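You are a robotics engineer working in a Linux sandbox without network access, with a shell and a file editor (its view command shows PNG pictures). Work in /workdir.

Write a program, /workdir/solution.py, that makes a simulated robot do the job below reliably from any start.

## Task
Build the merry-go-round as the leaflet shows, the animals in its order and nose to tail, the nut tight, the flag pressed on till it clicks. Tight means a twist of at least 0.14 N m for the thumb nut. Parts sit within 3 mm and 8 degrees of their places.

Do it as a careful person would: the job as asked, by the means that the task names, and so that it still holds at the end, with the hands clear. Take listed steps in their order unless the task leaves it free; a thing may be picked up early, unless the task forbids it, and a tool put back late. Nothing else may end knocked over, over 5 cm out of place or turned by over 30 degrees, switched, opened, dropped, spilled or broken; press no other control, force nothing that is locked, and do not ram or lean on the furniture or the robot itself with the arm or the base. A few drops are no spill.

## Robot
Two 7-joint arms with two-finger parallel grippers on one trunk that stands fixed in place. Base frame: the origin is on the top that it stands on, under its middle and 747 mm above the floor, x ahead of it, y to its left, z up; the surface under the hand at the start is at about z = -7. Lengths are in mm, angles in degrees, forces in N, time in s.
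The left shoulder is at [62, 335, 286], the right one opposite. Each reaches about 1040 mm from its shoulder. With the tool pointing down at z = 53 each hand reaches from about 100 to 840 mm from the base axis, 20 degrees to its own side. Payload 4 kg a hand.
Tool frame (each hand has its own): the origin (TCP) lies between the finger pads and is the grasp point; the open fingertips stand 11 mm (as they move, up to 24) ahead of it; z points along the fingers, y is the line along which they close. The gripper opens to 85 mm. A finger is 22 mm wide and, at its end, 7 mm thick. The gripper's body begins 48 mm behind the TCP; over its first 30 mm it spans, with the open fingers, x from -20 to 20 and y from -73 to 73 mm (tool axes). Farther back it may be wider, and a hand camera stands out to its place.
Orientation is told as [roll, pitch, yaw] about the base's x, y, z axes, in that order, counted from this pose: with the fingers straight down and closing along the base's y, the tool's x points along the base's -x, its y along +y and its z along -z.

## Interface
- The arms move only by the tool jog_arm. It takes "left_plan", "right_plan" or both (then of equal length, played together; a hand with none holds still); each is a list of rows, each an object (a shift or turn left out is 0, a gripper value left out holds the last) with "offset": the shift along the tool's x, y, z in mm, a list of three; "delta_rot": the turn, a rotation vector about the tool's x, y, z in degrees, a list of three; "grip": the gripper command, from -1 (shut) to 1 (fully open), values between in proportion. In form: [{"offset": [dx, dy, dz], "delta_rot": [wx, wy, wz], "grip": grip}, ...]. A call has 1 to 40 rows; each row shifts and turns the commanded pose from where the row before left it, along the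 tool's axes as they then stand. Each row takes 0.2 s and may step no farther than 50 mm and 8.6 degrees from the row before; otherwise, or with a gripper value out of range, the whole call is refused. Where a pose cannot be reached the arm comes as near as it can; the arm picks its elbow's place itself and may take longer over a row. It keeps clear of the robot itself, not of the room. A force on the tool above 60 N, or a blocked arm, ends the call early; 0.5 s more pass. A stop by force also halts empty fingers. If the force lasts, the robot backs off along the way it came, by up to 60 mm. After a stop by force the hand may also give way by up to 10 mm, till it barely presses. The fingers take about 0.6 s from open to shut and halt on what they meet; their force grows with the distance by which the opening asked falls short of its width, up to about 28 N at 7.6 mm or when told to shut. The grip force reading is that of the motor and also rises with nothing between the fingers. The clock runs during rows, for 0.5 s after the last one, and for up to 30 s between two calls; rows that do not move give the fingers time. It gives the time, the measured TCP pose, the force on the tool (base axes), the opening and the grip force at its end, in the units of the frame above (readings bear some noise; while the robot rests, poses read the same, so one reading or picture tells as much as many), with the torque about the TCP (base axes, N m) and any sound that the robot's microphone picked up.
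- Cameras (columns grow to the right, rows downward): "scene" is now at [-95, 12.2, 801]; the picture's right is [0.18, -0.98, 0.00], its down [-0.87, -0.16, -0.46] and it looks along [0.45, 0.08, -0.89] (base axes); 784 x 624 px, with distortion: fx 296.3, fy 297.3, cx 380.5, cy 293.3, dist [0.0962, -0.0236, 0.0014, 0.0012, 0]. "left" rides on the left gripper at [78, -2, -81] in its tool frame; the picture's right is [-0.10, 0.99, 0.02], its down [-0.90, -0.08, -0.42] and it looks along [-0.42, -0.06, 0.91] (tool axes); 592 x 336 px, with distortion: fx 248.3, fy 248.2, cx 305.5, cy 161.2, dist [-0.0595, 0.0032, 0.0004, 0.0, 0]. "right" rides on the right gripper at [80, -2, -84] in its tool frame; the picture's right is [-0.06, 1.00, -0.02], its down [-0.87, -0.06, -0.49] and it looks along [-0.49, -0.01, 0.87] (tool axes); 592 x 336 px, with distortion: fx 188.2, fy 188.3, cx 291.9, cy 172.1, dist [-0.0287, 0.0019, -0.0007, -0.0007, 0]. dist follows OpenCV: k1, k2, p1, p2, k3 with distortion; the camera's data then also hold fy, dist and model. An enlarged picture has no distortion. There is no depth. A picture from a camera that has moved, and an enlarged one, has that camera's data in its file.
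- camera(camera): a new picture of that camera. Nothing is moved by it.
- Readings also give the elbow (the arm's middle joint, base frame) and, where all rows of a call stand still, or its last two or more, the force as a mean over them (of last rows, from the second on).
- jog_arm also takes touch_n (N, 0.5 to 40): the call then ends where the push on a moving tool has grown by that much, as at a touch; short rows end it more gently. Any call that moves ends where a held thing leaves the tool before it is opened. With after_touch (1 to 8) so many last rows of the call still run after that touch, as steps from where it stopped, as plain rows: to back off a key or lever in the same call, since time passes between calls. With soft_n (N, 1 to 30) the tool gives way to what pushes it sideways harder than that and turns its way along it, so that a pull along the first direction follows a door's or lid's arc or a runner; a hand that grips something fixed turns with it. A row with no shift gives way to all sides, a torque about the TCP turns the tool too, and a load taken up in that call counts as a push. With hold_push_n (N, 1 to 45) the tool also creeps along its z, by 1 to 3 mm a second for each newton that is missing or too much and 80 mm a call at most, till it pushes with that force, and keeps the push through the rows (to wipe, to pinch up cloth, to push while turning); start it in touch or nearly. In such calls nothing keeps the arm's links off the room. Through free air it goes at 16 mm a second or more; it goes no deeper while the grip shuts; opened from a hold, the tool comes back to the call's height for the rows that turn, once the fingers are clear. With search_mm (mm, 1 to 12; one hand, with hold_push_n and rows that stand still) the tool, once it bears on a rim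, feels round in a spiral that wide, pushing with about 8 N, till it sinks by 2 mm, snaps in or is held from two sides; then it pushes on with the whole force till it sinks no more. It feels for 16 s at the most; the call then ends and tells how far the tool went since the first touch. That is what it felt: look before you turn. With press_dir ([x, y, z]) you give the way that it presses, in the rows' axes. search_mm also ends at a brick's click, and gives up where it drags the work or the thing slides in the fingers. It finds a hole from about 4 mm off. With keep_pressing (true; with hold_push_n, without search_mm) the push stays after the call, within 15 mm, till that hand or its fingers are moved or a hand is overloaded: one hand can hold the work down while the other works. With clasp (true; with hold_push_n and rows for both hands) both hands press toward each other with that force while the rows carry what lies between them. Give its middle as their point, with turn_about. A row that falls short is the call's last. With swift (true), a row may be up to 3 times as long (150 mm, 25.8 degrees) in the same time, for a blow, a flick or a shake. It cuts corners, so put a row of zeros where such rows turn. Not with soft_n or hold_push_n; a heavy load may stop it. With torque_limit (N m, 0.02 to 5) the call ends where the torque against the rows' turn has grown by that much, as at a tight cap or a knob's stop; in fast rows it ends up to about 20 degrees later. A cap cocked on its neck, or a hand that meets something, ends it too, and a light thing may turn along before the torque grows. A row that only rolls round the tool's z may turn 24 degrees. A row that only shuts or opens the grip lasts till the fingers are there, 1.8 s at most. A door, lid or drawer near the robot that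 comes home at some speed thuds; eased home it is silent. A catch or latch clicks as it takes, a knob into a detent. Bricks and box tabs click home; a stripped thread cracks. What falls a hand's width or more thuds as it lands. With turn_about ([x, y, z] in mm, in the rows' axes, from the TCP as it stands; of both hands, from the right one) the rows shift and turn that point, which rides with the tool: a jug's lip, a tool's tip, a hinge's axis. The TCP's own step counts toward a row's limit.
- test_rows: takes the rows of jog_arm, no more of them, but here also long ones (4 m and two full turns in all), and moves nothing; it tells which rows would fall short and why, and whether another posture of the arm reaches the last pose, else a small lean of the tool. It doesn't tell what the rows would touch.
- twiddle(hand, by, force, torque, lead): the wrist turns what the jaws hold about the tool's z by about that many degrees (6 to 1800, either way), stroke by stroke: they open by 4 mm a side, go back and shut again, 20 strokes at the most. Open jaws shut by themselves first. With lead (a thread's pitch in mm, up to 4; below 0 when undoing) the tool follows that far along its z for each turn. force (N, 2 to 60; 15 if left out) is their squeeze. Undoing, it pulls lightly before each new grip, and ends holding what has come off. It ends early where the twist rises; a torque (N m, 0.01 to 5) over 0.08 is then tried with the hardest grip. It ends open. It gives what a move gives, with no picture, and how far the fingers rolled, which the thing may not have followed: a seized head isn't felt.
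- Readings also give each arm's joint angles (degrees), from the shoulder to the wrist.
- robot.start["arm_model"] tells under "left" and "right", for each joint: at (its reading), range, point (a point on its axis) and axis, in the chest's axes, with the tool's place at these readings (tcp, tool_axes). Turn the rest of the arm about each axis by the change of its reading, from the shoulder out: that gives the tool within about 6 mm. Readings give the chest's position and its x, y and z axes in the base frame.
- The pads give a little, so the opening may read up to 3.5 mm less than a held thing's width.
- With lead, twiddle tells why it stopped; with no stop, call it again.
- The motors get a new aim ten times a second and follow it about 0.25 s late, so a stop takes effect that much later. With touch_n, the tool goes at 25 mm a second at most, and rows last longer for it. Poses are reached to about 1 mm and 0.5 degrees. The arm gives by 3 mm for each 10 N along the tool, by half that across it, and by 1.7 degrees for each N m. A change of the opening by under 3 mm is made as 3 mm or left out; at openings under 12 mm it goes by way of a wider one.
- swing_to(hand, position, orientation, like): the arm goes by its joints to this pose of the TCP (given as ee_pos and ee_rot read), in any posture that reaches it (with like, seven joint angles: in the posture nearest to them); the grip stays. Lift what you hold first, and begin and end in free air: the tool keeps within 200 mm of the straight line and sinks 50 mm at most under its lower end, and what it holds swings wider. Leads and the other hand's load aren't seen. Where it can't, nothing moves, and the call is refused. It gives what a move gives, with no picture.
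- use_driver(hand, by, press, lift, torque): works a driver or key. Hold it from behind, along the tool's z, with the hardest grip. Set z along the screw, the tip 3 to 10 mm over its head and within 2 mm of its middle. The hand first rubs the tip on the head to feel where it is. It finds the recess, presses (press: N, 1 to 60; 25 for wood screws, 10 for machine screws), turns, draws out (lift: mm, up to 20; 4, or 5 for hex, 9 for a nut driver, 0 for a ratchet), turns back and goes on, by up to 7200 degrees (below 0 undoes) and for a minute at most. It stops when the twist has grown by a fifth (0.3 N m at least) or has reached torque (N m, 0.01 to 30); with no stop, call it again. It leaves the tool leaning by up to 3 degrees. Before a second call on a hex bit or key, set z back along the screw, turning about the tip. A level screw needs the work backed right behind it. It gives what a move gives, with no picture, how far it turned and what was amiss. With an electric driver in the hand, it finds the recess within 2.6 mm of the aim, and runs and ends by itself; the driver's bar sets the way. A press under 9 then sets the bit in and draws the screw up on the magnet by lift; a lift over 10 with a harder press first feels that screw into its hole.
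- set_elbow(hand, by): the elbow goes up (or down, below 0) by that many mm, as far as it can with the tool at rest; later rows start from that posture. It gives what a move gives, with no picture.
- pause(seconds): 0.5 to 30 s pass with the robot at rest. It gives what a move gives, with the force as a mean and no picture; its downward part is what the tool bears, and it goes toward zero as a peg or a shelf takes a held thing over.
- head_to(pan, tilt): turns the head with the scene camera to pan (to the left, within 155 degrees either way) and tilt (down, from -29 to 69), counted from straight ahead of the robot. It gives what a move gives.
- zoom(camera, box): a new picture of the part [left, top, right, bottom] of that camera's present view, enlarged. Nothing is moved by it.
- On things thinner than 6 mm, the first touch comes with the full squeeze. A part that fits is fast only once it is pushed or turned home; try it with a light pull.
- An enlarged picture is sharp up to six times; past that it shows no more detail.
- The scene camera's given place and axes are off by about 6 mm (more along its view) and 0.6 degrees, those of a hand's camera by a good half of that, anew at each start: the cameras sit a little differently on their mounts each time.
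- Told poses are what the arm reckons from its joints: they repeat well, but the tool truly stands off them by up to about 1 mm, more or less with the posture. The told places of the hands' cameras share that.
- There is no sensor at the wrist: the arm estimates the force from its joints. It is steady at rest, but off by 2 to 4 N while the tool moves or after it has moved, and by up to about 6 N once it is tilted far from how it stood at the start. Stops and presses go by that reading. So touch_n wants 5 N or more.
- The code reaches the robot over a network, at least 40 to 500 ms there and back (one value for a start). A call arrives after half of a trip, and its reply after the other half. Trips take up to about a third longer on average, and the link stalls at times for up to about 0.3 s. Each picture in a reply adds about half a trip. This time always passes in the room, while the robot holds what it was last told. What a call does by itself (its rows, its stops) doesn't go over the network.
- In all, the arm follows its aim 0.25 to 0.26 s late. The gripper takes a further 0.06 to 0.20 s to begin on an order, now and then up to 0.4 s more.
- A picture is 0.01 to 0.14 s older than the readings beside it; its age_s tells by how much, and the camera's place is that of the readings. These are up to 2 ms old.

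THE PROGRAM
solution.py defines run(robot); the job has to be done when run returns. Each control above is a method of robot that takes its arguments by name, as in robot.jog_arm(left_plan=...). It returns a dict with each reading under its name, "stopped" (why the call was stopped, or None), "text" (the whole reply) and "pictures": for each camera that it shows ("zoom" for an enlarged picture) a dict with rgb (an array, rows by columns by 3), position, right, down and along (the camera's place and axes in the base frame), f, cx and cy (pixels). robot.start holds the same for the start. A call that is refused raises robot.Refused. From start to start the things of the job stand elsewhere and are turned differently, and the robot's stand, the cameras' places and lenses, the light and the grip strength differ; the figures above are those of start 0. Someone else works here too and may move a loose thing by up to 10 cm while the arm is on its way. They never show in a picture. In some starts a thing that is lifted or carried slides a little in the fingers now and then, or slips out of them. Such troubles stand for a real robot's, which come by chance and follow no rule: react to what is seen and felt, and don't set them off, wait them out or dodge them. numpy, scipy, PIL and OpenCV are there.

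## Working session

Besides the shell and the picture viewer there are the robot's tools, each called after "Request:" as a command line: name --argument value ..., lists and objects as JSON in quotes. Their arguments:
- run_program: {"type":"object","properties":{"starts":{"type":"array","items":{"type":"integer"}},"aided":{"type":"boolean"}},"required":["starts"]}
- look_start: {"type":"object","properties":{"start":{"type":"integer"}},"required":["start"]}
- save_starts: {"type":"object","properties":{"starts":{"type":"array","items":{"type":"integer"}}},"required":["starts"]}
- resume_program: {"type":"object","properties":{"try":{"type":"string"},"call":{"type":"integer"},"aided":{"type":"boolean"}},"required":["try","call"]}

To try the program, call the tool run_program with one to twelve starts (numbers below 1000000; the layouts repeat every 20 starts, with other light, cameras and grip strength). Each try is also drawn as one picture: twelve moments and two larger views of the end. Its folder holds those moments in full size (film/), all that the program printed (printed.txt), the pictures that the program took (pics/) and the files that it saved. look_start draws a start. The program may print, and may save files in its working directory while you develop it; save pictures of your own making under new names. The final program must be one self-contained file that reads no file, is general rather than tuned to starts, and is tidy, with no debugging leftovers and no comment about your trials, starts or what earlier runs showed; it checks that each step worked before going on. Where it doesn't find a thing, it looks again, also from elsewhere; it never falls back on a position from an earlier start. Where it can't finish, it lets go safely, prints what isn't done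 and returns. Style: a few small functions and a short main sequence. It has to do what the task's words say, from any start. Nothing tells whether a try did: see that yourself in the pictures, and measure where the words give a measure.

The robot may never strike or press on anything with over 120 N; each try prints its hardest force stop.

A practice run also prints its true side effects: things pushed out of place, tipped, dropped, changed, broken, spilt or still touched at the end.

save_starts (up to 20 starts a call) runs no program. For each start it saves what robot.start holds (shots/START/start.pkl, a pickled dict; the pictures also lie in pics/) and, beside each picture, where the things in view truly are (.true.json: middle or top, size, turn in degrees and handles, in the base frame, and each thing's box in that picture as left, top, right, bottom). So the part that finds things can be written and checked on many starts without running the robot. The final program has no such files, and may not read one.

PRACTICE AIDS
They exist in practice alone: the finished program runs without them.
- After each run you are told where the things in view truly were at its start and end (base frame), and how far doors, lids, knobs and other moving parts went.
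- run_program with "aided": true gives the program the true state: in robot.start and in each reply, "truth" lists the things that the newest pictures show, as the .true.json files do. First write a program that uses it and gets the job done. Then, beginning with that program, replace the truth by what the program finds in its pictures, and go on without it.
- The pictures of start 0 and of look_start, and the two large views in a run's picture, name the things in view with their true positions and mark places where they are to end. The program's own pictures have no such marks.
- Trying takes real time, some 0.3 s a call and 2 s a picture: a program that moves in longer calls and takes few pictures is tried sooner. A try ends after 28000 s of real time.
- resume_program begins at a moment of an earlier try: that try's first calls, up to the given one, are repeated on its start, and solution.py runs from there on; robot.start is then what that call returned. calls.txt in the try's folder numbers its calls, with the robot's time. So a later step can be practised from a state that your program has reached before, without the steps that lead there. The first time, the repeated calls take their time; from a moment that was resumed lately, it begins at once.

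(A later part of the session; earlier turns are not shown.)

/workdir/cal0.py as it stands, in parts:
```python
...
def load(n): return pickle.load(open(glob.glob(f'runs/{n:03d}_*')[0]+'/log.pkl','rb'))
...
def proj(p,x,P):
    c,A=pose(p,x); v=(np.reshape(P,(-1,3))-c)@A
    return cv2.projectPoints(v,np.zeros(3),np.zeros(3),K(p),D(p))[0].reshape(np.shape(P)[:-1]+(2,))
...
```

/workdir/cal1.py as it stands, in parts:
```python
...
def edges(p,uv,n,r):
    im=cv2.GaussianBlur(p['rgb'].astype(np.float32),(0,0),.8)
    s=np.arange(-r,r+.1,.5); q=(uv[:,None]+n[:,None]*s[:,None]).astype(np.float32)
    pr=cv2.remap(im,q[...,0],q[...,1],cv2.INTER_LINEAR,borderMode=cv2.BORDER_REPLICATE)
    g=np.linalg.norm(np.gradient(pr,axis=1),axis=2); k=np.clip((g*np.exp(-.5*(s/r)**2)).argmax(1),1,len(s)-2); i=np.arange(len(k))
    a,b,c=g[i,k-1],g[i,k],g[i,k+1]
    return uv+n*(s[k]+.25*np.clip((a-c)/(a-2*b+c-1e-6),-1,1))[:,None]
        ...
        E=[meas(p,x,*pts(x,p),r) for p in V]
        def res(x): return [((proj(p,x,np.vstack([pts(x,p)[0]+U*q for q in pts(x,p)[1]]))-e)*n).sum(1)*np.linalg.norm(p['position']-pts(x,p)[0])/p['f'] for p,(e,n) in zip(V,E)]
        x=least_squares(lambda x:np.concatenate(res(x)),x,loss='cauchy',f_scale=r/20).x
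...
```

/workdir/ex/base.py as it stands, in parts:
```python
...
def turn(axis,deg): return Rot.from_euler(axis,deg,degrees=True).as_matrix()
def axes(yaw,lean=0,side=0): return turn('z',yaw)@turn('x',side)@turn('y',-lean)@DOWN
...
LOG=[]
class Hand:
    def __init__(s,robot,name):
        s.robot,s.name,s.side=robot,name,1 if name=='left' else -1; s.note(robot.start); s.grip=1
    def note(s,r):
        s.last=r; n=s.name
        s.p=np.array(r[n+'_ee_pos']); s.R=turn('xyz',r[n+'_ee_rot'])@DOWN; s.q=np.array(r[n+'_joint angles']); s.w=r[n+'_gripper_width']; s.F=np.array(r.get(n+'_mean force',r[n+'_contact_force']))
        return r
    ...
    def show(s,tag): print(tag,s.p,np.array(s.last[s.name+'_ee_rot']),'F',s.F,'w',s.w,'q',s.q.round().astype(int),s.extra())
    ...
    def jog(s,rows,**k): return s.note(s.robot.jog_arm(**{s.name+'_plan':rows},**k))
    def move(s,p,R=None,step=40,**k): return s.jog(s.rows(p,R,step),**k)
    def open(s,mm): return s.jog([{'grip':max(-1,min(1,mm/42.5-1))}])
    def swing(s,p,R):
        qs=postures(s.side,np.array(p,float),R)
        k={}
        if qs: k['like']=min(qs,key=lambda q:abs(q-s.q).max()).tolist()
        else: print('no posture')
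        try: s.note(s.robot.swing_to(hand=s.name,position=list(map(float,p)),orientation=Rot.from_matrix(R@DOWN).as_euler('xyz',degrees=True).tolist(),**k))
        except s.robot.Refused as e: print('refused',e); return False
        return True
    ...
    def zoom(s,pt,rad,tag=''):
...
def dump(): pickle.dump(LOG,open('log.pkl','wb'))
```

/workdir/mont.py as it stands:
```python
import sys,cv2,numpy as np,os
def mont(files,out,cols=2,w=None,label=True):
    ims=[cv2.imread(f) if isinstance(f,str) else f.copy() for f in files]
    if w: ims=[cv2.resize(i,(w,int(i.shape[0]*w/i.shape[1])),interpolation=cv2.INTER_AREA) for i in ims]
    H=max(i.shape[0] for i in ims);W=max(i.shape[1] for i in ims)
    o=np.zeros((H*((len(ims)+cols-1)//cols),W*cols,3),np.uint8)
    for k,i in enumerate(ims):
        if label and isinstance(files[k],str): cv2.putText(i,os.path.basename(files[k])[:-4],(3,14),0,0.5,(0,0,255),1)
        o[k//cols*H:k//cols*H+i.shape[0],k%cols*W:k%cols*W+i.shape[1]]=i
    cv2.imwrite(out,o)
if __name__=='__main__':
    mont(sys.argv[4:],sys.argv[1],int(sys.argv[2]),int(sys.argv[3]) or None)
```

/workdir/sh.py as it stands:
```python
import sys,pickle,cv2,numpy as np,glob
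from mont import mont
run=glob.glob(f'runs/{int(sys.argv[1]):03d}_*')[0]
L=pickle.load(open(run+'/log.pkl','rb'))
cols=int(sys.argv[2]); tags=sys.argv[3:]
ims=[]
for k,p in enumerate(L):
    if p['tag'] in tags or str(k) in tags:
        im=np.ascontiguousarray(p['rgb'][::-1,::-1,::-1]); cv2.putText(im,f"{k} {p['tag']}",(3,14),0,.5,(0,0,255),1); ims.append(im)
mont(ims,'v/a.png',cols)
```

View /workdir/v/a.png

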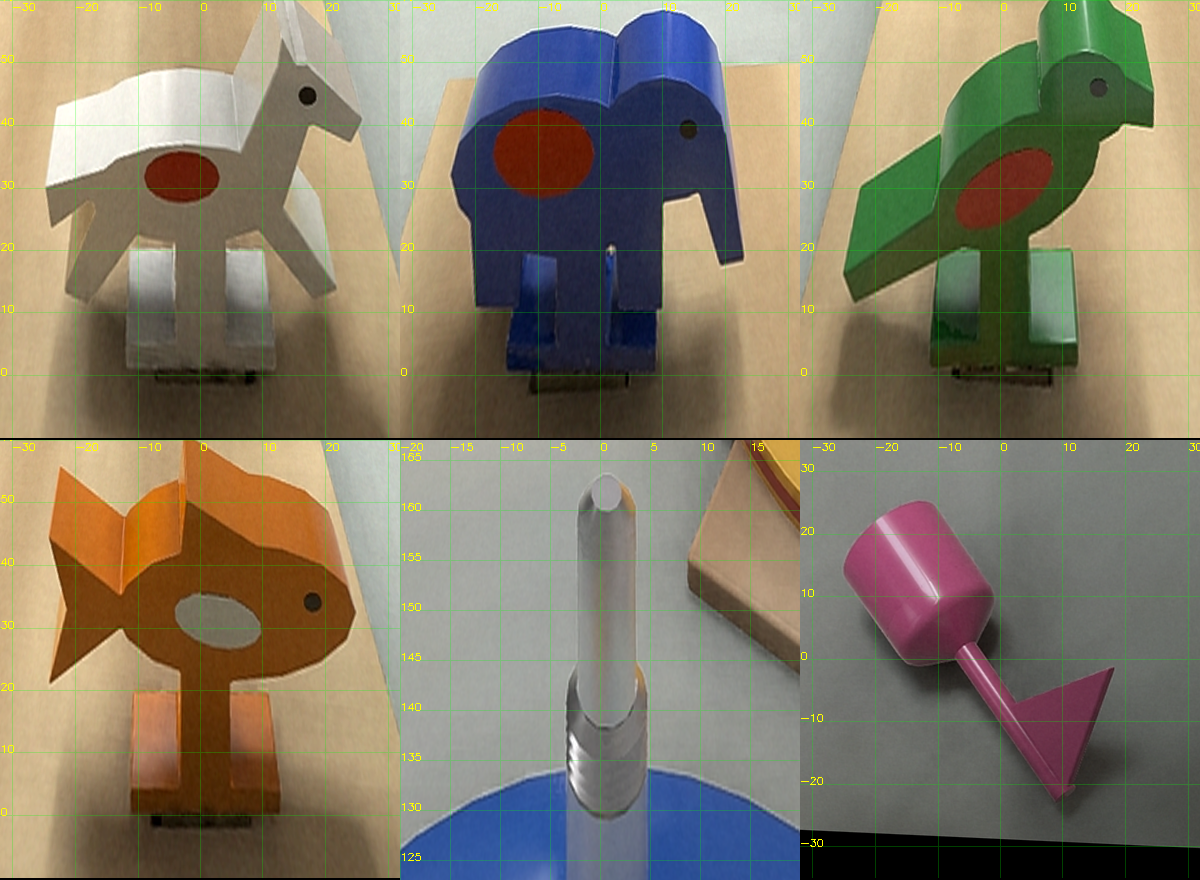

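```bash
cd /workdir && cat >> ex/base.py <<'E'
import builtins
_f=open('log.txt','w',buffering=1)
def print(*a): builtins.print(*a,file=_f)
UP=np.array([0,0,1.])
def tru(h,*names):
    r=h.robot.camera(camera='scene'); T={t['name'].split()[-1]:t for t in r['truth']}
    for n in names: print('  TRUE',n,[T[n][k] for k in ('centre','yaw','tilt','foot_top_z')] if n in T else None)
    return T
def over(h,pt,R,g,height): 
    h.move(np.r_[h.p[:2],max(h.p[2],240)]); p=np.array(pt)-R@g; h.swing(np.r_[p[:2],240],R); h.move(p+UP*height,R); h.move(p+UP*height,R)
E
cat > ex/e2.py <<'E'
def run(robot):
  try:
    L,R=Hand(robot,'left'),Hand(robot,'right')
    T={t['name'].split()[-1]:np.array(t['centre']) for t in robot.start['truth']}
    B=np.array([266.3,-11,-4]); 
    A=axes(135,36); g=np.array([7,0,20.])
    R.open(40); over(R,T['collar'],A,g,40); R.zoom(T['collar'],25,'collar')
    R.move(R.p-UP*34); R.move(R.p-UP*12,step=1,touch_n=6); R.show('touch table'); print('nominal',T['collar']-A@g)
    R.move(R.p+UP*5);R.show('up'); R.move(T['collar']-A@g+UP*1,A); R.open(0); R.show('grip'); R.move(R.p+UP*50); R.zoom(R.p+A@g,25,'held')
    over(R,B+UP*167,A,g,5); R.show('above'); R.zoom(R.p+A@g,25,'held'); tru(R,'collar')
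    R.move(R.p-UP*40,step=3,touch_n=6); R.show('on')
    R.move(R.p-UP*130,step=5,touch_n=6); R.show('down'); R.zoom(R.p+A@g,25,'held'); R.move(R.p+UP*2); R.open(40); R.move(R.p-A[:,2]*60); tru(R,'collar','base')
    R.move(R.p+UP*180); R.move([350,-300,240])
    over(L,T['deck'],axes(-135,0),np.zeros(3),110); L.zoom(T['deck'],85,'deck');L.zoom(T['deck'],25,'deck')
    over(L,T['deck'],axes(-45,0),np.zeros(3),110); L.zoom(T['deck'],85,'deck');L.zoom(T['deck'],25,'deck')
    A=axes(-135,36); g=np.array([5,0,17.]); hub=np.r_[T['deck'][:2],32-7]
    L.open(45); over(L,hub,A,g,40); L.zoom(T['deck'],70,'deck');L.zoom(hub,25,'deck')
    L.move(L.p-UP*30); L.move(L.p-UP*20,step=1,touch_n=6); L.show('touch deck'); print('nominal',hub-A@g)
    L.move(L.p+UP*3.5); L.open(0); L.show('grip'); g=L.R.T@(np.r_[T['deck'][:2],4]-L.p); L.move(L.p+UP*50); L.show('lift'); tru(L,'deck')
    over(L,B+UP*162,A,g,5); L.show('above'); L.zoom(L.p+A@g,70,'held'); tru(L,'deck')
    L.move(L.p-UP*40,step=3,touch_n=6); L.show('on')
    L.move(L.p-UP*130,step=5,touch_n=6); L.show('down'); L.move(L.p+UP*2); L.open(45); L.move(L.p-A[:,2]*60); tru(L,'deck','base')
    L.move(L.p+UP*150); L.zoom(B+UP*30,85,'deck'); L.move([350,200,240])
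  finally: dump()
E
cat ex/base.py ex/e2.py > solution.py
```

```text
(no output)
```

Request:
run_program --starts '[10]' --aided true

```text
start 10: the program ran to its end; ended at 110 s after 68 calls; force stops 0; side effects: none; picture: runs/005_start10/film.png
truly, at the start (base frame, mm): merry-go-round base middle [266.0, -11.0, 77.0], turned -76.0 degrees; round deck middle [261.0, 181.0, 18.0], turned -75.0 degrees; cone roof middle [233.0, 393.0, 20.0], turned 57.0 degrees; wooden horse middle [375.0, -233.0, 32.0], turned 8.0 degrees; wooden elephant middle [363.0, -163.0, 29.0], turned -170.0 degrees; wooden parrot middle [395.0, -372.0, 31.0], turned -175.0 degrees; wooden fish middle [385.0, -302.0, 31.0], turned 8.0 degrees; brass collar middle [243.0, -333.0, 1.0], turned 113.0 degrees; wooden column middle [286.0, -251.0, 32.0], turned 99.0 degrees; thumb nut middle [283.0, -382.0, 17.0], turned -27.0 degrees; wooden flag middle [188.0, -222.0, 8.0], turned 29.0 degrees; leaflet middle [554.0, -13.0, 129.0], turned -87.0 degrees; printed napkin middle [589.0, -418.0, 29.0], its own corners [[625.0, -393.0, 4.0], [608.0, -490.0, 10.0], [508.0, -371.0, 41.0], [581.0, -334.0, -4.0]], 18% lying open; plywood rack middle [340.0, -273.0, 3.0], turned -82.0 degrees; yellow t-shirt middle [547.0, 389.0, 32.0], its own corners (two of the hem, then the upper outer ends) [[626.0, 397.0, 2.0], [554.0, 386.0, 1.0], [494.0, 486.0, 1.0], [604.0, 315.0, 1.0]], the middle of its top edge [462.0, 409.0, 5.0], 20% lying open; plastic tub middle [549.0, 399.0, 40.0], turned -88.0 degrees
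truly, at the end (base frame, mm): merry-go-round base middle [266.0, -11.0, 77.0], turned -76.0 degrees; round deck middle [263.0, 182.0, 18.0], turned -75.0 degrees; cone roof middle [233.0, 393.0, 20.0], turned 57.0 degrees; wooden horse middle [377.0, -232.0, 32.0], turned 8.0 degrees; wooden elephant middle [365.0, -163.0, 29.0], turned -170.0 degrees; wooden parrot middle [397.0, -371.0, 31.0], turned -175.0 degrees; wooden fish middle [386.0, -302.0, 31.0], turned 8.0 degrees; brass collar middle [266.0, -11.0, 21.0], turned 115.0 degrees; wooden column middle [287.0, -250.0, 32.0], turned 99.0 degrees; thumb nut middle [285.0, -381.0, 17.0], turned -27.0 degrees; wooden flag middle [188.0, -222.0, 8.0], turned 29.0 degrees; plywood rack middle [342.0, -272.0, 3.0], turned -82.0 degrees; plywood board middle [304.0, 272.0, 0.0], turned -89.0 degrees; leaflet middle [554.0, -13.0, 129.0], turned -87.0 degrees; printed napkin middle [589.0, -418.0, 29.0], its own corners [[625.0, -393.0, 4.0], [608.0, -490.0, 10.0], [508.0, -371.0, 41.0], [581.0, -334.0, -4.0]], 18% lying open; yellow t-shirt middle [547.0, 389.0, 32.0], its own corners (two of the hem, then the upper outer ends) [[626.0, 397.0, 2.0], [554.0, 386.0, 1.0], [494.0, 486.0, 1.0], [604.0, 315.0, 1.0]], the middle of its top edge [462.0, 409.0, 5.0], 20% lying open
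```

```bash
cd /workdir; cat runs/005*/log.txt; tail -1 runs/005*/calls.txt; python3 sh.py 5 3 collar held deck
```

```text
touch table [ 247.3 -336.9   20.9] [ -0.4 -35.5 135.2] F [-1.7  0.8  0.2] w 40.3 q [-24  45  -1 127 -18  43  -5] ['time_s: 15.8', "stopped in row 10 (right hand): the force on the tool changed by as much as was asked; the commanded pose now lies on the row's line, as far along as the tool got"]
nominal [ 247.3 -337.3   21.3]
up [ 247.2 -337.1   26.5] [ -0.4 -35.5 135.1] F [-1.2  0.7 -0.2] w 40.3 q [-24  44  -1 127 -18  44  -5] ['time_s: 16.7']
grip [ 247.5 -336.9   22.1] [  0.3 -36.  135.3] F [-1.2  1.8  0.1] w 25.5 q [-24  45   0 126 -17  44  -5] ['time_s: 18.8']
above [271.9 -14.8 188.7] [  0.1 -35.7 134.8] F [-1.9  1.5 -1.2] w 25.5 q [ 28  24  -1 113 -39  61 -49] ['time_s: 27.0']
  TRUE collar [[267.0, -11.0, 168.0], 113.0, 0, [163.0, 173.0]]
on [271.4 -14.8 148.1] [  0.2 -35.8 134.8] F [-0.4  1.3  0.4] w 25.5 q [ 27  29  -2 115 -42  55 -44] ['time_s: 31.0']
down [270.8 -14.7  42.2] [  0.1 -35.7 134.8] F [-0.6  2.  -1.2] w 25.5 q [ 24  44  -6 118 -50  41 -29] ['time_s: 36.4', "stopped in row 23 (right hand): the force on the tool changed by as much as was asked; the commanded pose now lies on the row's line, as far along as the tool got"]
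  TRUE collar [[266.0, -11.0, 21.0], 115.0, 0, [16.0, 26.0]]
  TRUE base [[266.0, -11.0, 77.0], -76.0, 0, [-4.0, 158.0]]
touch deck [265.7 185.1  38.3] [   0.2  -35.6 -135.1] F [ 0.2 -2.6  0.5] w 45.1 q [  0  42  -3 128 -38  41 -13] ['time_s: 88.4', "stopped in row 17 (left hand): the force on the tool changed by as much as was asked; the commanded pose now lies on the row's line, as far along as the tool got"]
nominal [265.2 185.2  41.7]
grip [265.7 184.9  41.7] [   0.2  -35.6 -135.1] F [ 0.5 -2.1 -0.2] w 30.0 q [  0  41  -3 128 -37  42 -13] ['time_s: 90.5']
lift [266.2 184.9  91.8] [   0.2  -35.6 -135.2] F [ 1.1 -0.9 -2.3] w 0.0 q [  2  33  -1 128 -34  50 -19] ['time_s: 91.9', 'stopped in row 2 (left hand): the held thing left the tool; the commanded pose is now the measured one']
  TRUE deck [[263.0, 182.0, 18.0], -75.0, 0, [4.0, 32.0]]
above [271.5  -8.3 200.8] [   0.   -35.8 -135.3] F [ 2.1 -1.9 -1.4] w 0.0 q [ 31  24  -1 110 -39  62 -53] ['time_s: 97.7']
  TRUE deck [[263.0, 182.0, 18.0], -75.0, 0, [4.0, 32.0]]
on [272.4  -7.1 183. ] [   0.   -35.9 -135.2] F [ 1.4 -1.  -1.2] w 0.0 q [ 30  26  -2 111 -40  60 -50] ['time_s: 100.7', "stopped in row 9 (left hand): the force on the tool changed by as much as was asked; the commanded pose now lies on the row's line, as far along as the tool got"]
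down [272.4  -7.3 183.1] [   0.   -35.9 -135.2] F [ 1.4 -0.9 -1.5] w 0.0 q [ 30  26  -2 111 -40  60 -50] ['time_s: 101.8', "stopped in row 2 (left hand): the force on the tool changed by as much as was asked; the commanded pose now lies on the row's line, as far along as the tool got"]
  TRUE deck [[263.0, 182.0, 18.0], -75.0, 0, [4.0, 32.0]]
  TRUE base [[266.0, -11.0, 77.0], -76.0, 0, [-4.0, 158.0]]
68 109.6 s jog_arm
```

View /workdir/v/a.png

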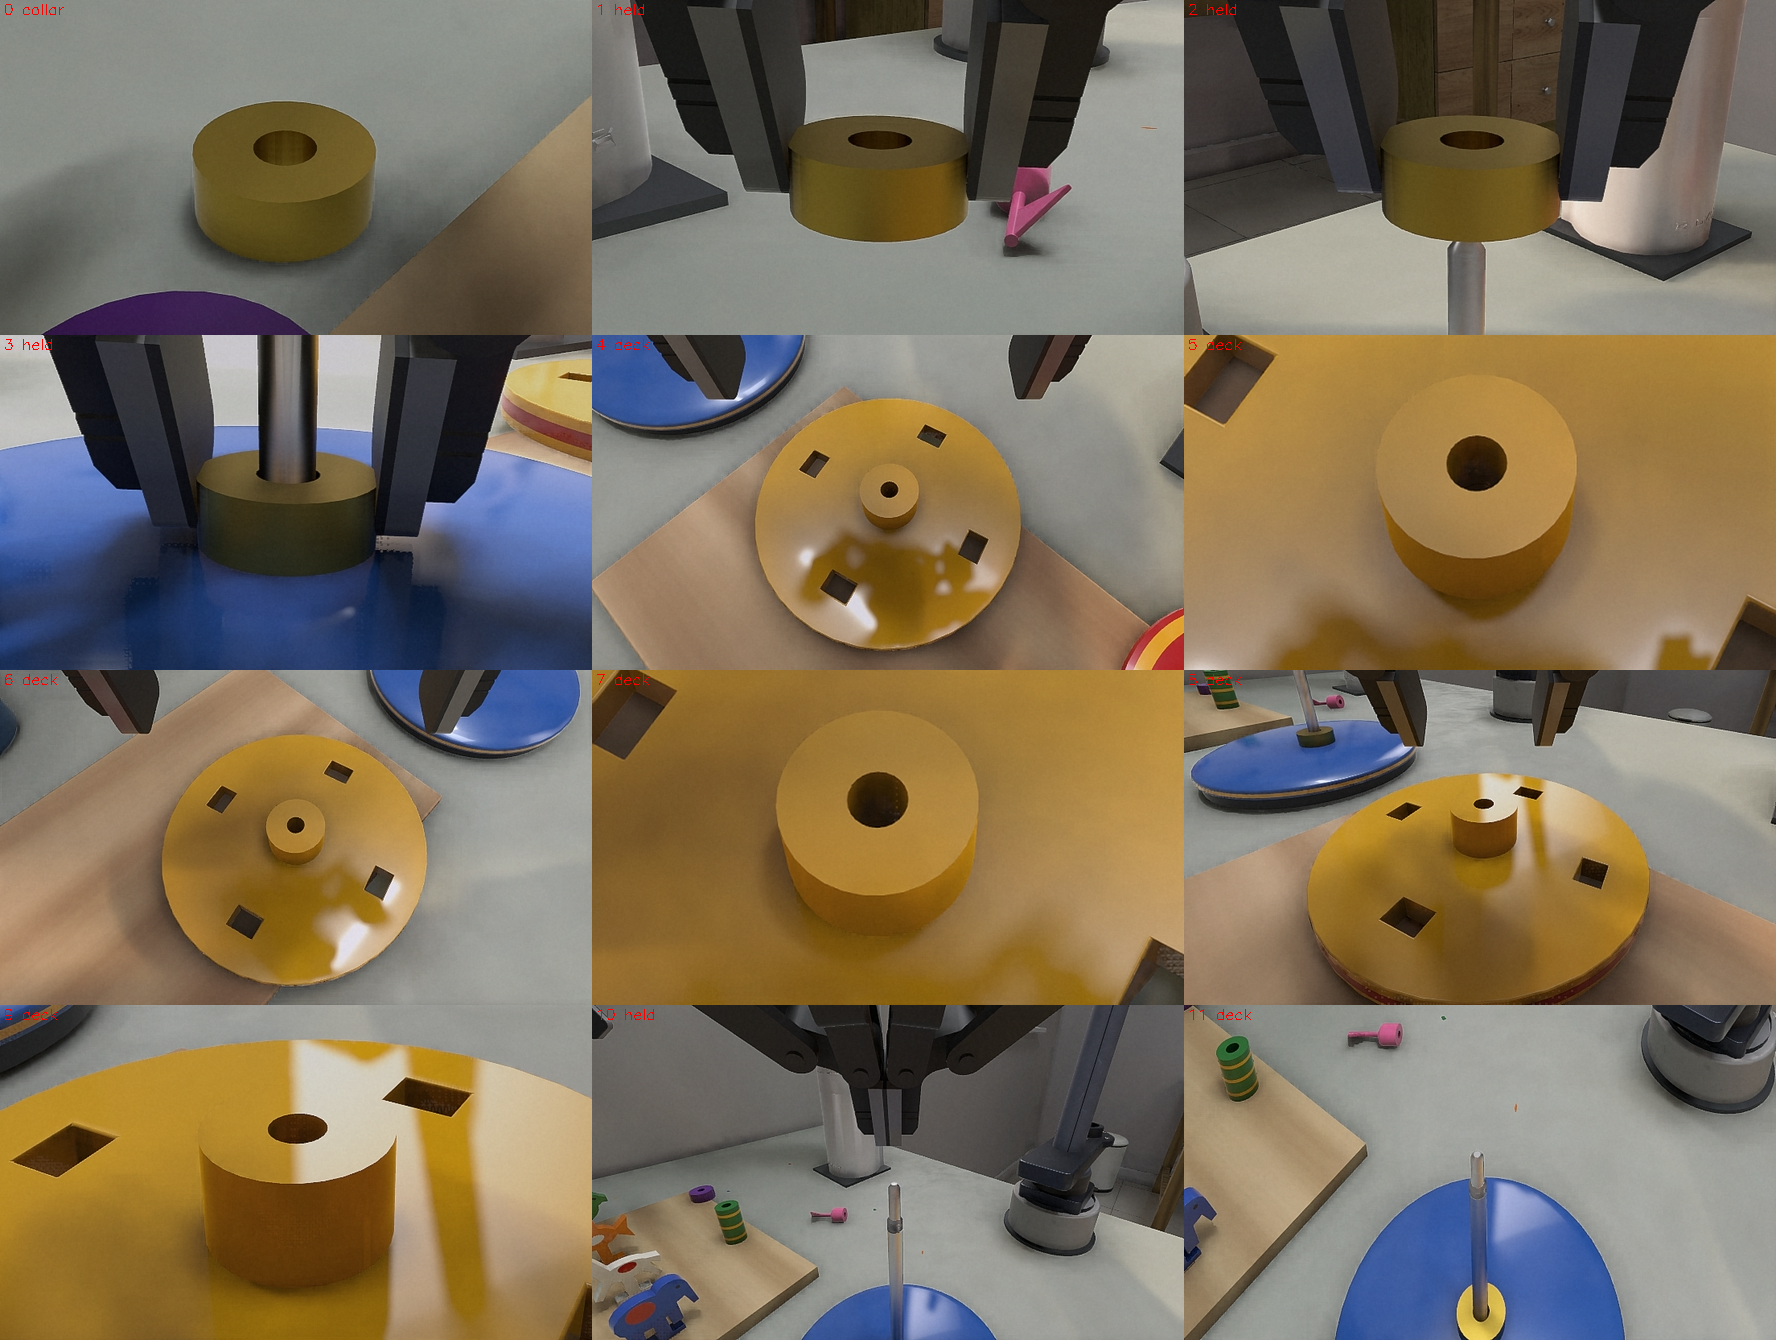

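```bash
cd /workdir && sed -n 50,56p runs/005*/calls.txt; cat > ex/e3.py <<'E'
def run(robot):
  try:
    L,R=Hand(robot,'left'),Hand(robot,'right')
    B=np.array([266.3,-11,-4]); A=axes(-135,36)
    L.show('start'); print(L.last['left_finger_force']); T=tru(L,'deck'); L.zoom(L.p+A@[5,0,17],25,'held')
    for k in range(3):
      L.move(L.p+UP*8,step=2); L.show('lift'); tru(L,'deck')
    L.zoom(L.p+A@[5,0,17],25,'held')
    L.move(L.p+UP*50,step=25); L.show('lift'); T=tru(L,'deck')
    g=L.R.T@(np.r_[T['deck']['centre'][:2],T['deck']['foot_top_z'][0]]-L.p)
    if L.w<5:
      g=np.array([3,0,15.]); hub=np.r_[T['deck']['centre'][:2],32-5]
      L.open(45); L.move(hub-A@g+UP*30,A); L.move(hub-A@g,A,touch_n=6); L.open(0); L.show('grip');  L.zoom(L.p+A@[5,0,17],25,'held')
      g=L.R.T@(np.r_[hub[:2],4]-L.p)
      L.move(L.p+UP*50,step=25); L.show('lift'); T=tru(L,'deck')
    if L.w<5: return
    over(L,B+UP*162,A,g,5); L.show('above'); L.zoom(L.p+A@g,70,'held'); tru(L,'deck')
    L.move(L.p-UP*40,step=3,touch_n=6); L.show('on')
    L.move(L.p-UP*130,step=5,touch_n=6); L.show('down'); L.move(L.p+UP*2); L.open(45); L.move(L.p-A[:,2]*60); tru(L,'deck','base')
    L.move(L.p+UP*150); L.zoom(B+UP*30,85,'deck'); L.move([350,200,240])
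  finally: dump()
E
cat ex/base.py ex/e3.py > solution.py
```

```text
50 89.2 s jog_arm
51 90.5 s jog_arm
52 91.9 s jog_arm
53 92.1 s camera
54 93.7 s jog_arm
55 95.9 s swing_to
56 96.8 s jog_arm
```

Request:
resume_program --try "005_start10" --call 51 --aided true

```text
start 10: the program crashed; ended at 91 s after 1 calls; force stops 0; side effects: mgr deck is still touched; picture: runs/006_start10/film.png
truly, at the start (base frame, mm): merry-go-round base middle [266.0, -11.0, 77.0], turned -76.0 degrees; round deck middle [261.0, 181.0, 18.0], turned -75.0 degrees; cone roof middle [233.0, 393.0, 20.0], turned 57.0 degrees; wooden horse middle [375.0, -233.0, 32.0], turned 8.0 degrees; wooden elephant middle [363.0, -163.0, 29.0], turned -170.0 degrees; wooden parrot middle [395.0, -372.0, 31.0], turned -175.0 degrees; wooden fish middle [385.0, -302.0, 31.0], turned 8.0 degrees; brass collar middle [243.0, -333.0, 1.0], turned 113.0 degrees; wooden column middle [286.0, -251.0, 32.0], turned 99.0 degrees; thumb nut middle [283.0, -382.0, 17.0], turned -27.0 degrees; wooden flag middle [188.0, -222.0, 8.0], turned 29.0 degrees; leaflet middle [554.0, -13.0, 129.0], turned -87.0 degrees; printed napkin middle [589.0, -418.0, 29.0], its own corners [[625.0, -393.0, 4.0], [608.0, -490.0, 10.0], [508.0, -371.0, 41.0], [581.0, -334.0, -4.0]], 18% lying open; plywood rack middle [340.0, -273.0, 3.0], turned -82.0 degrees; yellow t-shirt middle [547.0, 389.0, 32.0], its own corners (two of the hem, then the upper outer ends) [[626.0, 397.0, 2.0], [554.0, 386.0, 1.0], [494.0, 486.0, 1.0], [604.0, 315.0, 1.0]], the middle of its top edge [462.0, 409.0, 5.0], 20% lying open; plastic tub middle [549.0, 399.0, 40.0], turned -88.0 degrees
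truly, at the end (base frame, mm): merry-go-round base middle [266.0, -11.0, 77.0], turned -76.0 degrees; round deck middle [262.0, 181.0, 18.0], turned -75.0 degrees; cone roof middle [233.0, 393.0, 20.0], turned 57.0 degrees; wooden horse middle [377.0, -232.0, 32.0], turned 8.0 degrees; wooden elephant middle [365.0, -163.0, 29.0], turned -170.0 degrees; wooden parrot middle [397.0, -371.0, 31.0], turned -175.0 degrees; wooden fish middle [386.0, -302.0, 31.0], turned 8.0 degrees; brass collar middle [266.0, -11.0, 21.0], turned 115.0 degrees; wooden column middle [287.0, -250.0, 32.0], turned 99.0 degrees; thumb nut middle [285.0, -381.0, 17.0], turned -27.0 degrees; wooden flag middle [188.0, -222.0, 8.0], turned 29.0 degrees; plywood board middle [304.0, 272.0, 0.0], turned -89.0 degrees; plywood rack middle [342.0, -272.0, 3.0], turned -82.0 degrees; printed napkin middle [589.0, -418.0, 29.0], its own corners [[625.0, -393.0, 4.0], [608.0, -490.0, 10.0], [508.0, -371.0, 41.0], [581.0, -334.0, -4.0]], 18% lying open; leaflet middle [554.0, -13.0, 129.0], turned -87.0 degrees; yellow t-shirt middle [547.0, 389.0, 32.0], its own corners (two of the hem, then the upper outer ends) [[626.0, 397.0, 2.0], [554.0, 386.0, 1.0], [494.0, 486.0, 1.0], [604.0, 315.0, 1.0]], the middle of its top edge [462.0, 409.0, 5.0], 20% lying open
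Traceback (most recent call last):
  File "solution.py", line 75, in run
    L.show('start'); print(L.last['left_finger_force']); T=tru(L,'deck'); L.zoom(L.p+A@[5,0,17],25,'held')
                                                                          ~~~~~~^^^^^^^^^^^^^^^^^^^^^^^^^^
  File "solution.py", line 52, in zoom
    c=s.robot.start['pictures'][s.name]; R0=turn('xyz',s.robot.start[s.name+'_ee_rot'])@DOWN
      ~~~~~~~~~~~~~~~~~~~~~~~~~^^^^^^^^
KeyError: 'left'
```

```bash
cd /workdir; cat > lg.sh <<'E'
cat runs/$(printf %03d $1)_*/log.txt | sed "s/the force on the tool changed by as much as was asked/TOUCH/; s/; the commanded pose now lies on the row's line, as far along as the tool got//; s/time_s: //; s/\.0,/,/g; s/\.0\]/]/g; s/  */ /g"
E
sh lg.sh 6; python3 sh.py 6 3 collar held deck
```

```text
start [265.4 185. 41.7] [ 0.2 -35.6 -135.1] F [ 0.5 -2.1 -0.2] w 30.0 q [ 0 41 -3 128 -37 42 -13] ['90.5']
36.6
 TRUE deck [[262, 181, 18], -75, 0, [4, 32]]Traceback (most recent call last):
  File "/workdir/sh.py", line 10, in <module>
    mont(ims,'v/a.png',cols)
    ~~~~^^^^^^^^^^^^^^^^^^^^
  File "/workdir/mont.py", line 5, in mont
    H=max(i.shape[0] for i in ims);W=max(i.shape[1] for i in ims)
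ValueError: max() iterable argument is empty
```

View /workdir/v/a.png

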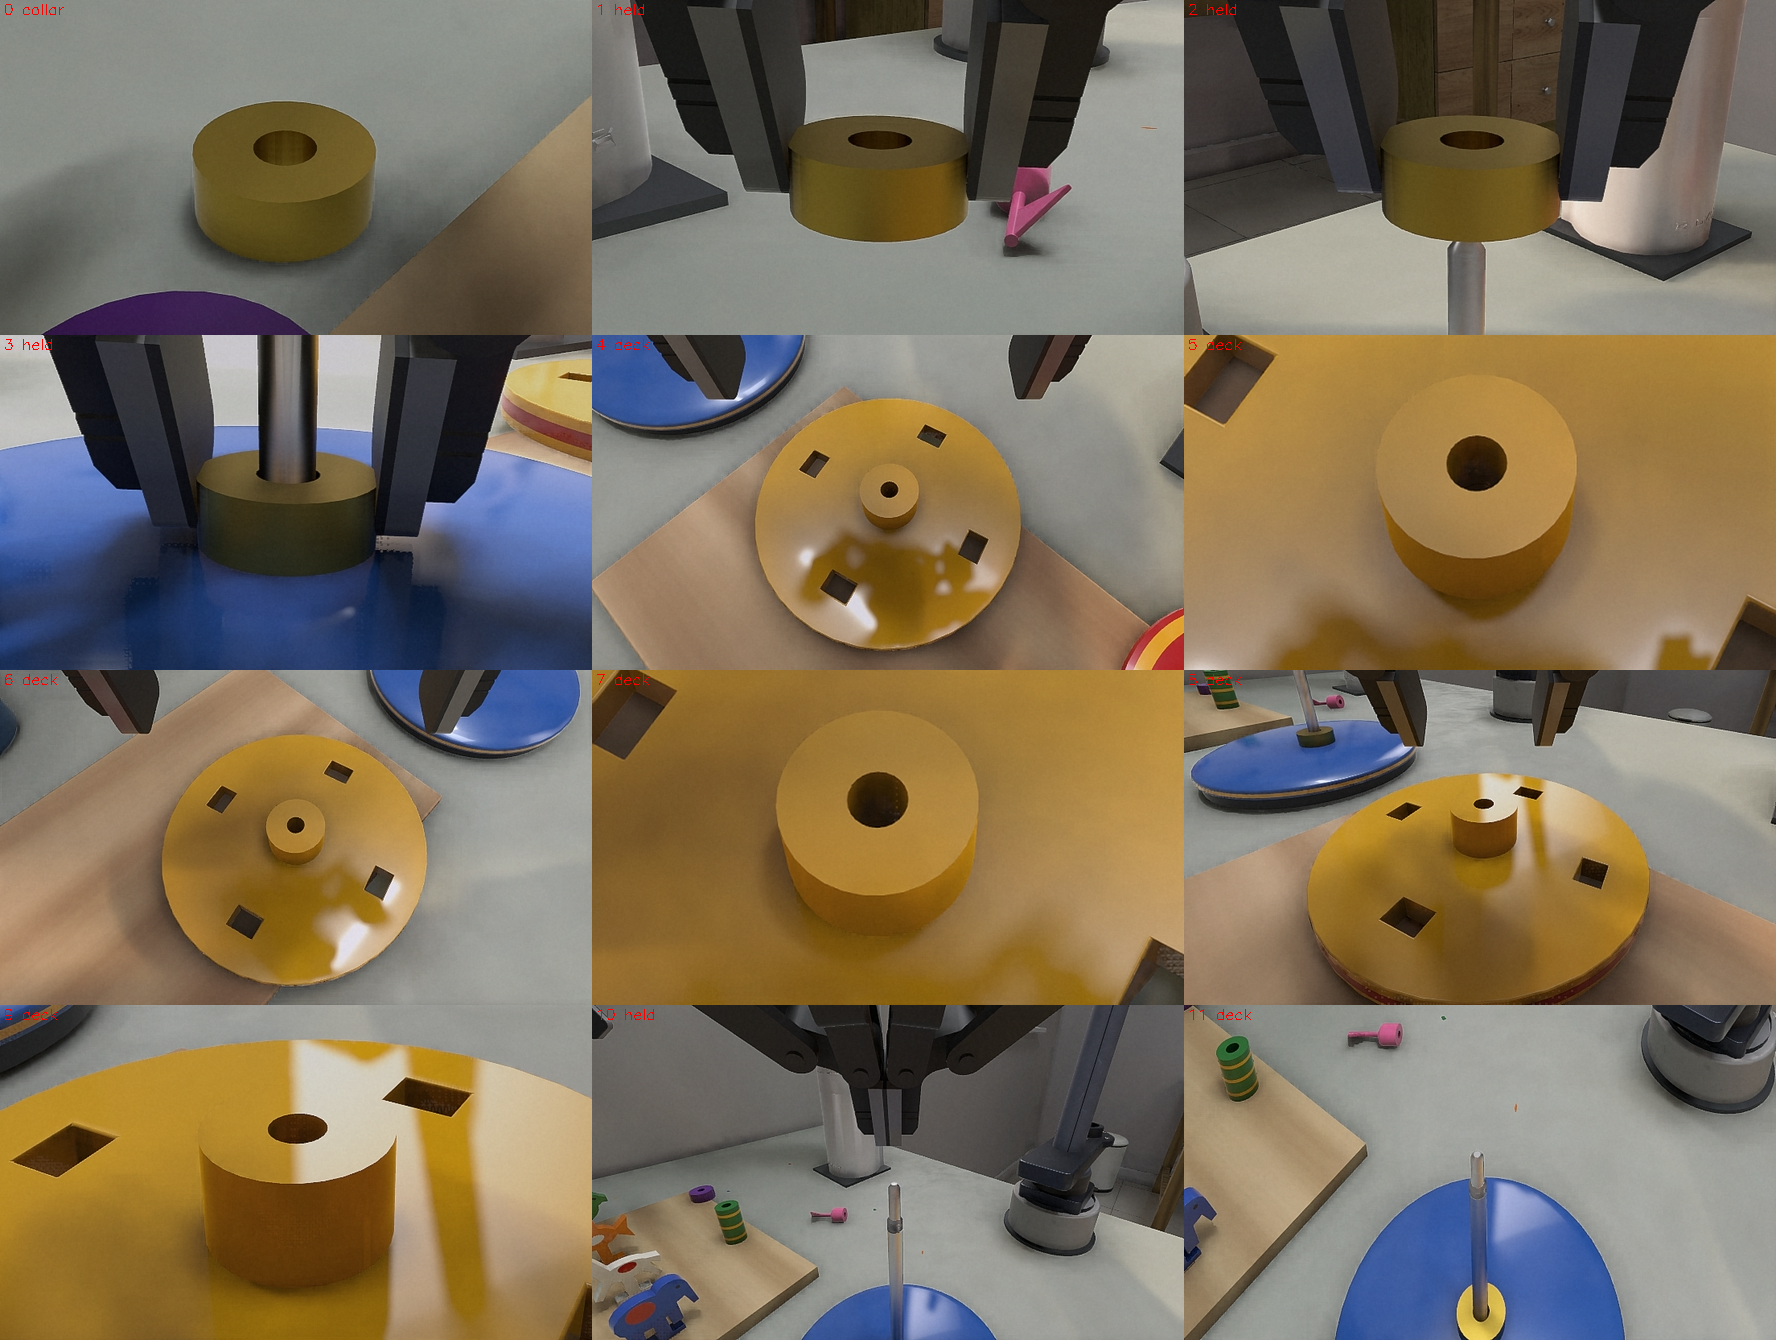

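```bash
cd /workdir && python3 - <<'E'
s=open('ex/base.py').read()
s=s.replace("s.note(robot.start); s.grip=1","s.note(robot.start); s.grip=1; s.c0=robot.start['pictures'].get(name) or robot.camera(camera=name)['pictures'][name]")
s=s.replace("c=s.robot.start['pictures'][s.name];","c=s.c0;")
open('ex/base.py','w').write(s)
E
cat ex/base.py ex/e3.py > solution.py
```

```text
(no output)
```

Request:
resume_program --try "005_start10" --call 51 --aided true

```text
start 10: the program ran to its end; ended at 117 s after 28 calls; force stops 0; side effects: none; picture: runs/007_start10/film.png
truly, at the start (base frame, mm): merry-go-round base middle [266.0, -11.0, 77.0], turned -76.0 degrees; round deck middle [261.0, 181.0, 18.0], turned -75.0 degrees; cone roof middle [233.0, 393.0, 20.0], turned 57.0 degrees; wooden horse middle [375.0, -233.0, 32.0], turned 8.0 degrees; wooden elephant middle [363.0, -163.0, 29.0], turned -170.0 degrees; wooden parrot middle [395.0, -372.0, 31.0], turned -175.0 degrees; wooden fish middle [385.0, -302.0, 31.0], turned 8.0 degrees; brass collar middle [243.0, -333.0, 1.0], turned 113.0 degrees; wooden column middle [286.0, -251.0, 32.0], turned 99.0 degrees; thumb nut middle [283.0, -382.0, 17.0], turned -27.0 degrees; wooden flag middle [188.0, -222.0, 8.0], turned 29.0 degrees; leaflet middle [554.0, -13.0, 129.0], turned -87.0 degrees; printed napkin middle [589.0, -418.0, 29.0], its own corners [[625.0, -393.0, 4.0], [608.0, -490.0, 10.0], [508.0, -371.0, 41.0], [581.0, -334.0, -4.0]], 18% lying open; plywood rack middle [340.0, -273.0, 3.0], turned -82.0 degrees; yellow t-shirt middle [547.0, 389.0, 32.0], its own corners (two of the hem, then the upper outer ends) [[626.0, 397.0, 2.0], [554.0, 386.0, 1.0], [494.0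, 486.0, 1.0], [604.0, 315.0, 1.0]], the middle of its top edge [462.0, 409.0, 5.0], 20% lying open; plastic tub middle [549.0, 399.0, 40.0], turned -88.0 degrees
truly, at the end (base frame, mm): merry-go-round base middle [266.0, -11.0, 77.0], turned -76.0 degrees; round deck middle [267.0, -11.0, 40.0], turned -86.0 degrees; cone roof middle [233.0, 393.0, 20.0], turned 57.0 degrees; wooden horse middle [377.0, -232.0, 32.0], turned 8.0 degrees; wooden elephant middle [365.0, -163.0, 29.0], turned -170.0 degrees; wooden parrot middle [397.0, -371.0, 31.0], turned -175.0 degrees; wooden fish middle [386.0, -302.0, 31.0], turned 8.0 degrees; brass collar middle [266.0, -11.0, 21.0], turned 115.0 degrees; wooden column middle [287.0, -250.0, 32.0], turned 99.0 degrees; thumb nut middle [285.0, -381.0, 17.0], turned -27.0 degrees; wooden flag middle [188.0, -222.0, 8.0], turned 29.0 degrees; plywood rack middle [342.0, -272.0, 3.0], turned -82.0 degrees; plywood board middle [304.0, 272.0, 0.0], turned -89.0 degrees; leaflet middle [554.0, -13.0, 129.0], turned -87.0 degrees; printed napkin middle [589.0, -418.0, 29.0], its own corners [[625.0, -393.0, 4.0], [608.0, -490.0, 10.0], [508.0, -371.0, 41.0], [581.0, -334.0, -4.0]], 18% lying open; yellow t-shirt middle [547.0, 389.0, 32.0], its own corners (two of the hem, then the upper outer ends) [[626.0, 397.0, 2.0], [554.0, 386.0, 1.0], [494.0, 486.0, 1.0], [604.0, 315.0, 1.0]], the middle of its top edge [462.0, 409.0, 5.0], 20% lying open
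```

```bash
cd /workdir; sh lg.sh 7
```

```text
start [265.4 185. 41.7] [ 0.2 -35.6 -135.1] F [ 0.5 -2.1 -0.2] w 30.0 q [ 0 41 -3 128 -37 42 -13] ['90.5']
36.6
 TRUE deck [[262, 181, 18], -75, 0, [4, 32]]
lift [265.2 184.9 49.7] [ 0.2 -35.6 -135.1] F [-0.4 -2.2 -2.7] w 30.0 q [ 1 40 -3 129 -37 43 -14] ['93.1']
 TRUE deck [[262, 181, 26], -75, 0, [12, 40]]
lift [265.3 185.1 57.9] [ 0.2 -35.6 -135.1] F [-0.1 -2.7 -2.9] w 30.0 q [ 1 38 -2 128 -36 44 -15] ['94.9']
 TRUE deck [[262, 181, 34], -75, 0, [20, 48]]
lift [265.1 184.7 65.7] [ 0.2 -35.5 -135.2] F [ 0. -1.8 -2.6] w 30.0 q [ 1 37 -2 128 -36 46 -16] ['96.9']
 TRUE deck [[261, 180, 42], -75, 0, [28, 56]]
lift [265.8 184.9 116. ] [ 0.2 -35.5 -135.1] F [ 0. -2. -1.] w 30.0 q [ 2 29 0 127 -32 54 -22] ['98.6']
 TRUE deck [[262, 181, 92], -75, 0, [78, 106]]
above [270.4 -6.2 200.8] [ 0.2 -36. -135.2] F [ 1.8 -2. -1.4] w 30.0 q [ 30 24 -2 110 -40 62 -52] ['104.5']
 TRUE deck [[267, -10, 175], -77, 1, [159, 192]]
on [270.1 -6.8 171. ] [ 0.2 -36.1 -135.2] F [-0.8 -0.3 -0.1] w 30.0 q [ 30 27 -3 112 -41 58 -49] ['108.3', "stopped in row 13 (left hand): TOUCH"]
down [270.1 -6.6 171. ] [ 0.1 -36. -135.2] F [-1. -0.1 -1. ] w 30.0 q [ 30 27 -3 112 -41 58 -49] ['109.4', "stopped in row 2 (left hand): TOUCH"]
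 TRUE deck [[267, -11, 40], -86, 0, [26, 54]]
 TRUE base [[266, -11, 77], -76, 0, [-4, 158]]
```

```bash
cd /workdir; grep -n "104.5\|105\." runs/007*/calls.txt; cat > t4.py <<'E'
from cal1 import *
L=load(5);V=[L[k] for k in (4,5,6,7,8,9)]
def model(y):
    c=y[:3];yaw,Rr,h,rh,rb,rs,l,w=y[3:]
    P=[c+U*Rr,c+U*rh+[0,0,h],c+U*rb+[0,0,h]];T=[Tn]*3
    for k in range(4):
        a=np.radians(yaw+90*k);r=np.array([np.cos(a),np.sin(a),0]);t=np.array([-r[1],r[0],0]);s=np.linspace(-.8,.8,6)[:,None]
        for sg in (-1,1):
            P+=[c+r*(rs+sg*w/2)+t*s*l/2,c+r*(rs+s*w/2)+t*sg*l/2];T+=[t+0*s,r+0*s]
    return np.vstack(P),np.vstack(T)
x=np.r_[np.zeros(6),261,181,14,-75,72.4,18,15,4.4,50,15,11]
for r in (6,5,4,3,2,1.5,1,.6,.5):
    P,T=model(x[6:]);E=[]
    for p in V:
        uv=proj(p,x,P);t=proj(p,x,P+T*.1)-uv;n=np.c_[t[:,1],-t[:,0]];n/=np.linalg.norm(n,axis=1)[:,None];sc=np.linalg.norm(p['position']-P[0])/p['f']
        ok=(uv>3).all(1)&(uv<[589,331]).all(1)
        E.append((edges(p,uv,n,max(2,round(r/sc))),n*ok[:,None]*sc))
    def res(x): P=model(x[6:])[0]; return np.concatenate([((proj(p,x,P)-e)*n).sum(1) for p,(e,n) in zip(V,E)]+[x[:6]/[30,30,30,3,3,3]])
    fr=np.arange(10 if r>2 else 17)
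    def f(z): y=x.copy();y[fr]=z;return res(y)
    x[fr]=least_squares(f,x[fr],loss='cauchy',f_scale=r/4).x
print(x,np.percentile(abs(res(x)),[70,90]))
E
python3 t4.py
```

```text
68:68 104.5 s jog_arm
[ -0.88   0.81  -5.54  -0.1    0.2   -0.05 261.15 182.04  14.76 -75.14  71.76  18.27  15.01   4.47  50.11  15.    11.02] [0.09 0.18]
```

```bash
cd /workdir && cat > ex/e4.py <<'E'
def run(robot):
  try:
    L,R=Hand(robot,'left'),Hand(robot,'right')
    B=np.array([266.3,-11,-4]); A=axes(-135,36); p0=L.p.copy()
    for d in (15,22,28,34,45,70,100,130):
      L.move(p0-UP*d,A,step=4,touch_n=15); L.show('on'); 
    tru(L,'deck','base')
    L.move(L.p-UP*20,step=3,touch_n=8); L.show('down'); L.move(L.p+UP*2); L.open(45); L.move(L.p-A[:,2]*60); T=tru(L,'deck','base')
    L.move(L.p+UP*150); L.swing([330,60,220],axes(-90,60)); L.open(85)
    for k,n in enumerate(('horse','elephant','parrot','fish')):
      t=T[n]; u=turn('z',t['yaw'])[:,0]; o=np.r_[t['centre'][:2],10.]+u*[0,-3,.4,.8][k]
      yaw=t['yaw'] if abs(t['yaw'])>90 else t['yaw']+180
      A=axes(yaw,30); g=np.array([0,0,12.]); pt=o+UP*34
      R.open(30); over(R,pt,A,g,50); R.move(pt-A@g,A,step=10); R.open(0); R.show('grip'); g=R.R.T@(o-R.p)
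      R.move(R.p+UP*16,step=2); R.show('lift'); R.move(R.p+UP*60); R.show('lift'); R.zoom(R.p+A@g+UP*20,45,'held')
      over(R,[330,-50,190],axes(180,30),g,0); L.zoom([330,-50,210],40,n); LOG[-1]['other']=(R.p,R.R,g)
      D=tru(R,'deck')['deck']; a=D['yaw']+[0,90,180,270][k]+90
      slot=np.r_[B[:2],36.2]+turn('z',a)[:,0]*50.2
      A=axes(a+90+yaw-t['yaw'],30)
      over(R,slot,A,g,14); R.show('above'); R.zoom(slot+UP*10,30,'held'); tru(R,n,'deck')
      R.move(R.p-UP*18,step=1,touch_n=7); R.show('in'); print('nominal',slot-A@g)
      if R.p[2]>(slot-A@g)[2]+3:
        R.jog([{}]*5,hold_push_n=8,search_mm=3); R.show('search')
      R.open(22); R.move(R.p-A[:,2]*50); tru(R,n,'deck','base'); R.move(R.p+UP*100)
  finally: dump()
E
cat ex/base.py ex/e4.py > solution.py
```

```text
(no output)
```

Request:
resume_program --try "007_start10" --call 68 --aided true

```text
start 10: the program ran to its end; ended at 272 s after 129 calls; force stops 0; side effects: mgr deck was dropped, not set down; picture: runs/008_start10/film.png
truly, at the start (base frame, mm): merry-go-round base middle [266.0, -11.0, 77.0], turned -76.0 degrees; round deck middle [261.0, 181.0, 18.0], turned -75.0 degrees; cone roof middle [233.0, 393.0, 20.0], turned 57.0 degrees; wooden horse middle [375.0, -233.0, 32.0], turned 8.0 degrees; wooden elephant middle [363.0, -163.0, 29.0], turned -170.0 degrees; wooden parrot middle [395.0, -372.0, 31.0], turned -175.0 degrees; wooden fish middle [385.0, -302.0, 31.0], turned 8.0 degrees; brass collar middle [243.0, -333.0, 1.0], turned 113.0 degrees; wooden column middle [286.0, -251.0, 32.0], turned 99.0 degrees; thumb nut middle [283.0, -382.0, 17.0], turned -27.0 degrees; wooden flag middle [188.0, -222.0, 8.0], turned 29.0 degrees;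 leaflet middle [554.0, -13.0, 129.0], turned -87.0 degrees; printed napkin middle [589.0, -418.0, 29.0], its own corners [[625.0, -393.0, 4.0], [608.0, -490.0, 10.0], [508.0, -371.0, 41.0], [581.0, -334.0, -4.0]], 18% lying open; plywood rack middle [340.0, -273.0, 3.0], turned -82.0 degrees; yellow t-shirt middle [547.0, 389.0, 32.0], its own corners (two of the hem, then the upper outer ends) [[626.0, 397.0, 2.0], [554.0, 386.0, 1.0], [494.0, 486.0, 1.0], [604.0, 315.0, 1.0]], the middle of its top edge [462.0, 409.0, 5.0], 20% lying open; plastic tub middle [549.0, 399.0, 40.0], turned -88.0 degrees
truly, at the end (base frame, mm): merry-go-round base middle [266.0, -11.0, 77.0], turned -76.0 degrees; round deck middle [262.0, 180.0, 18.0], turned -75.0 degrees; cone roof middle [233.0, 393.0, 20.0], turned 57.0 degrees; wooden horse middle [432.0, -73.0, 1.0], turned 6.0 degrees; wooden elephant middle [240.0, 39.0, 44.0], turned -166.0 degrees; wooden parrot middle [221.0, -20.0, 46.0], turned -73.0 degrees; wooden fish middle [163.0, -267.0, 1.0], turned 115.0 degrees; brass collar middle [266.0, -11.0, 21.0], turned 115.0 degrees; wooden column middle [287.0, -250.0, 32.0], turned 100.0 degrees; thumb nut middle [285.0, -382.0, 17.0], turned -27.0 degrees; wooden flag middle [96.0, -211.0, 3.0], turned 157.0 degrees; plywood board middle [304.0, 272.0, 0.0], turned -89.0 degrees; leaflet middle [554.0, -13.0, 129.0], turned -87.0 degrees; plywood rack middle [341.0, -272.0, 3.0], turned -82.0 degrees; yellow t-shirt middle [547.0, 389.0, 32.0], its own corners (two of the hem, then the upper outer ends) [[626.0, 397.0, 2.0], [554.0, 386.0, 1.0], [494.0, 486.0, 1.0], [604.0, 315.0, 1.0]], the middle of its top edge [462.0, 409.0, 5.0], 20% lying open; plastic tub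 middle [549.0, 399.0, 40.0], turned -88.0 degrees
```

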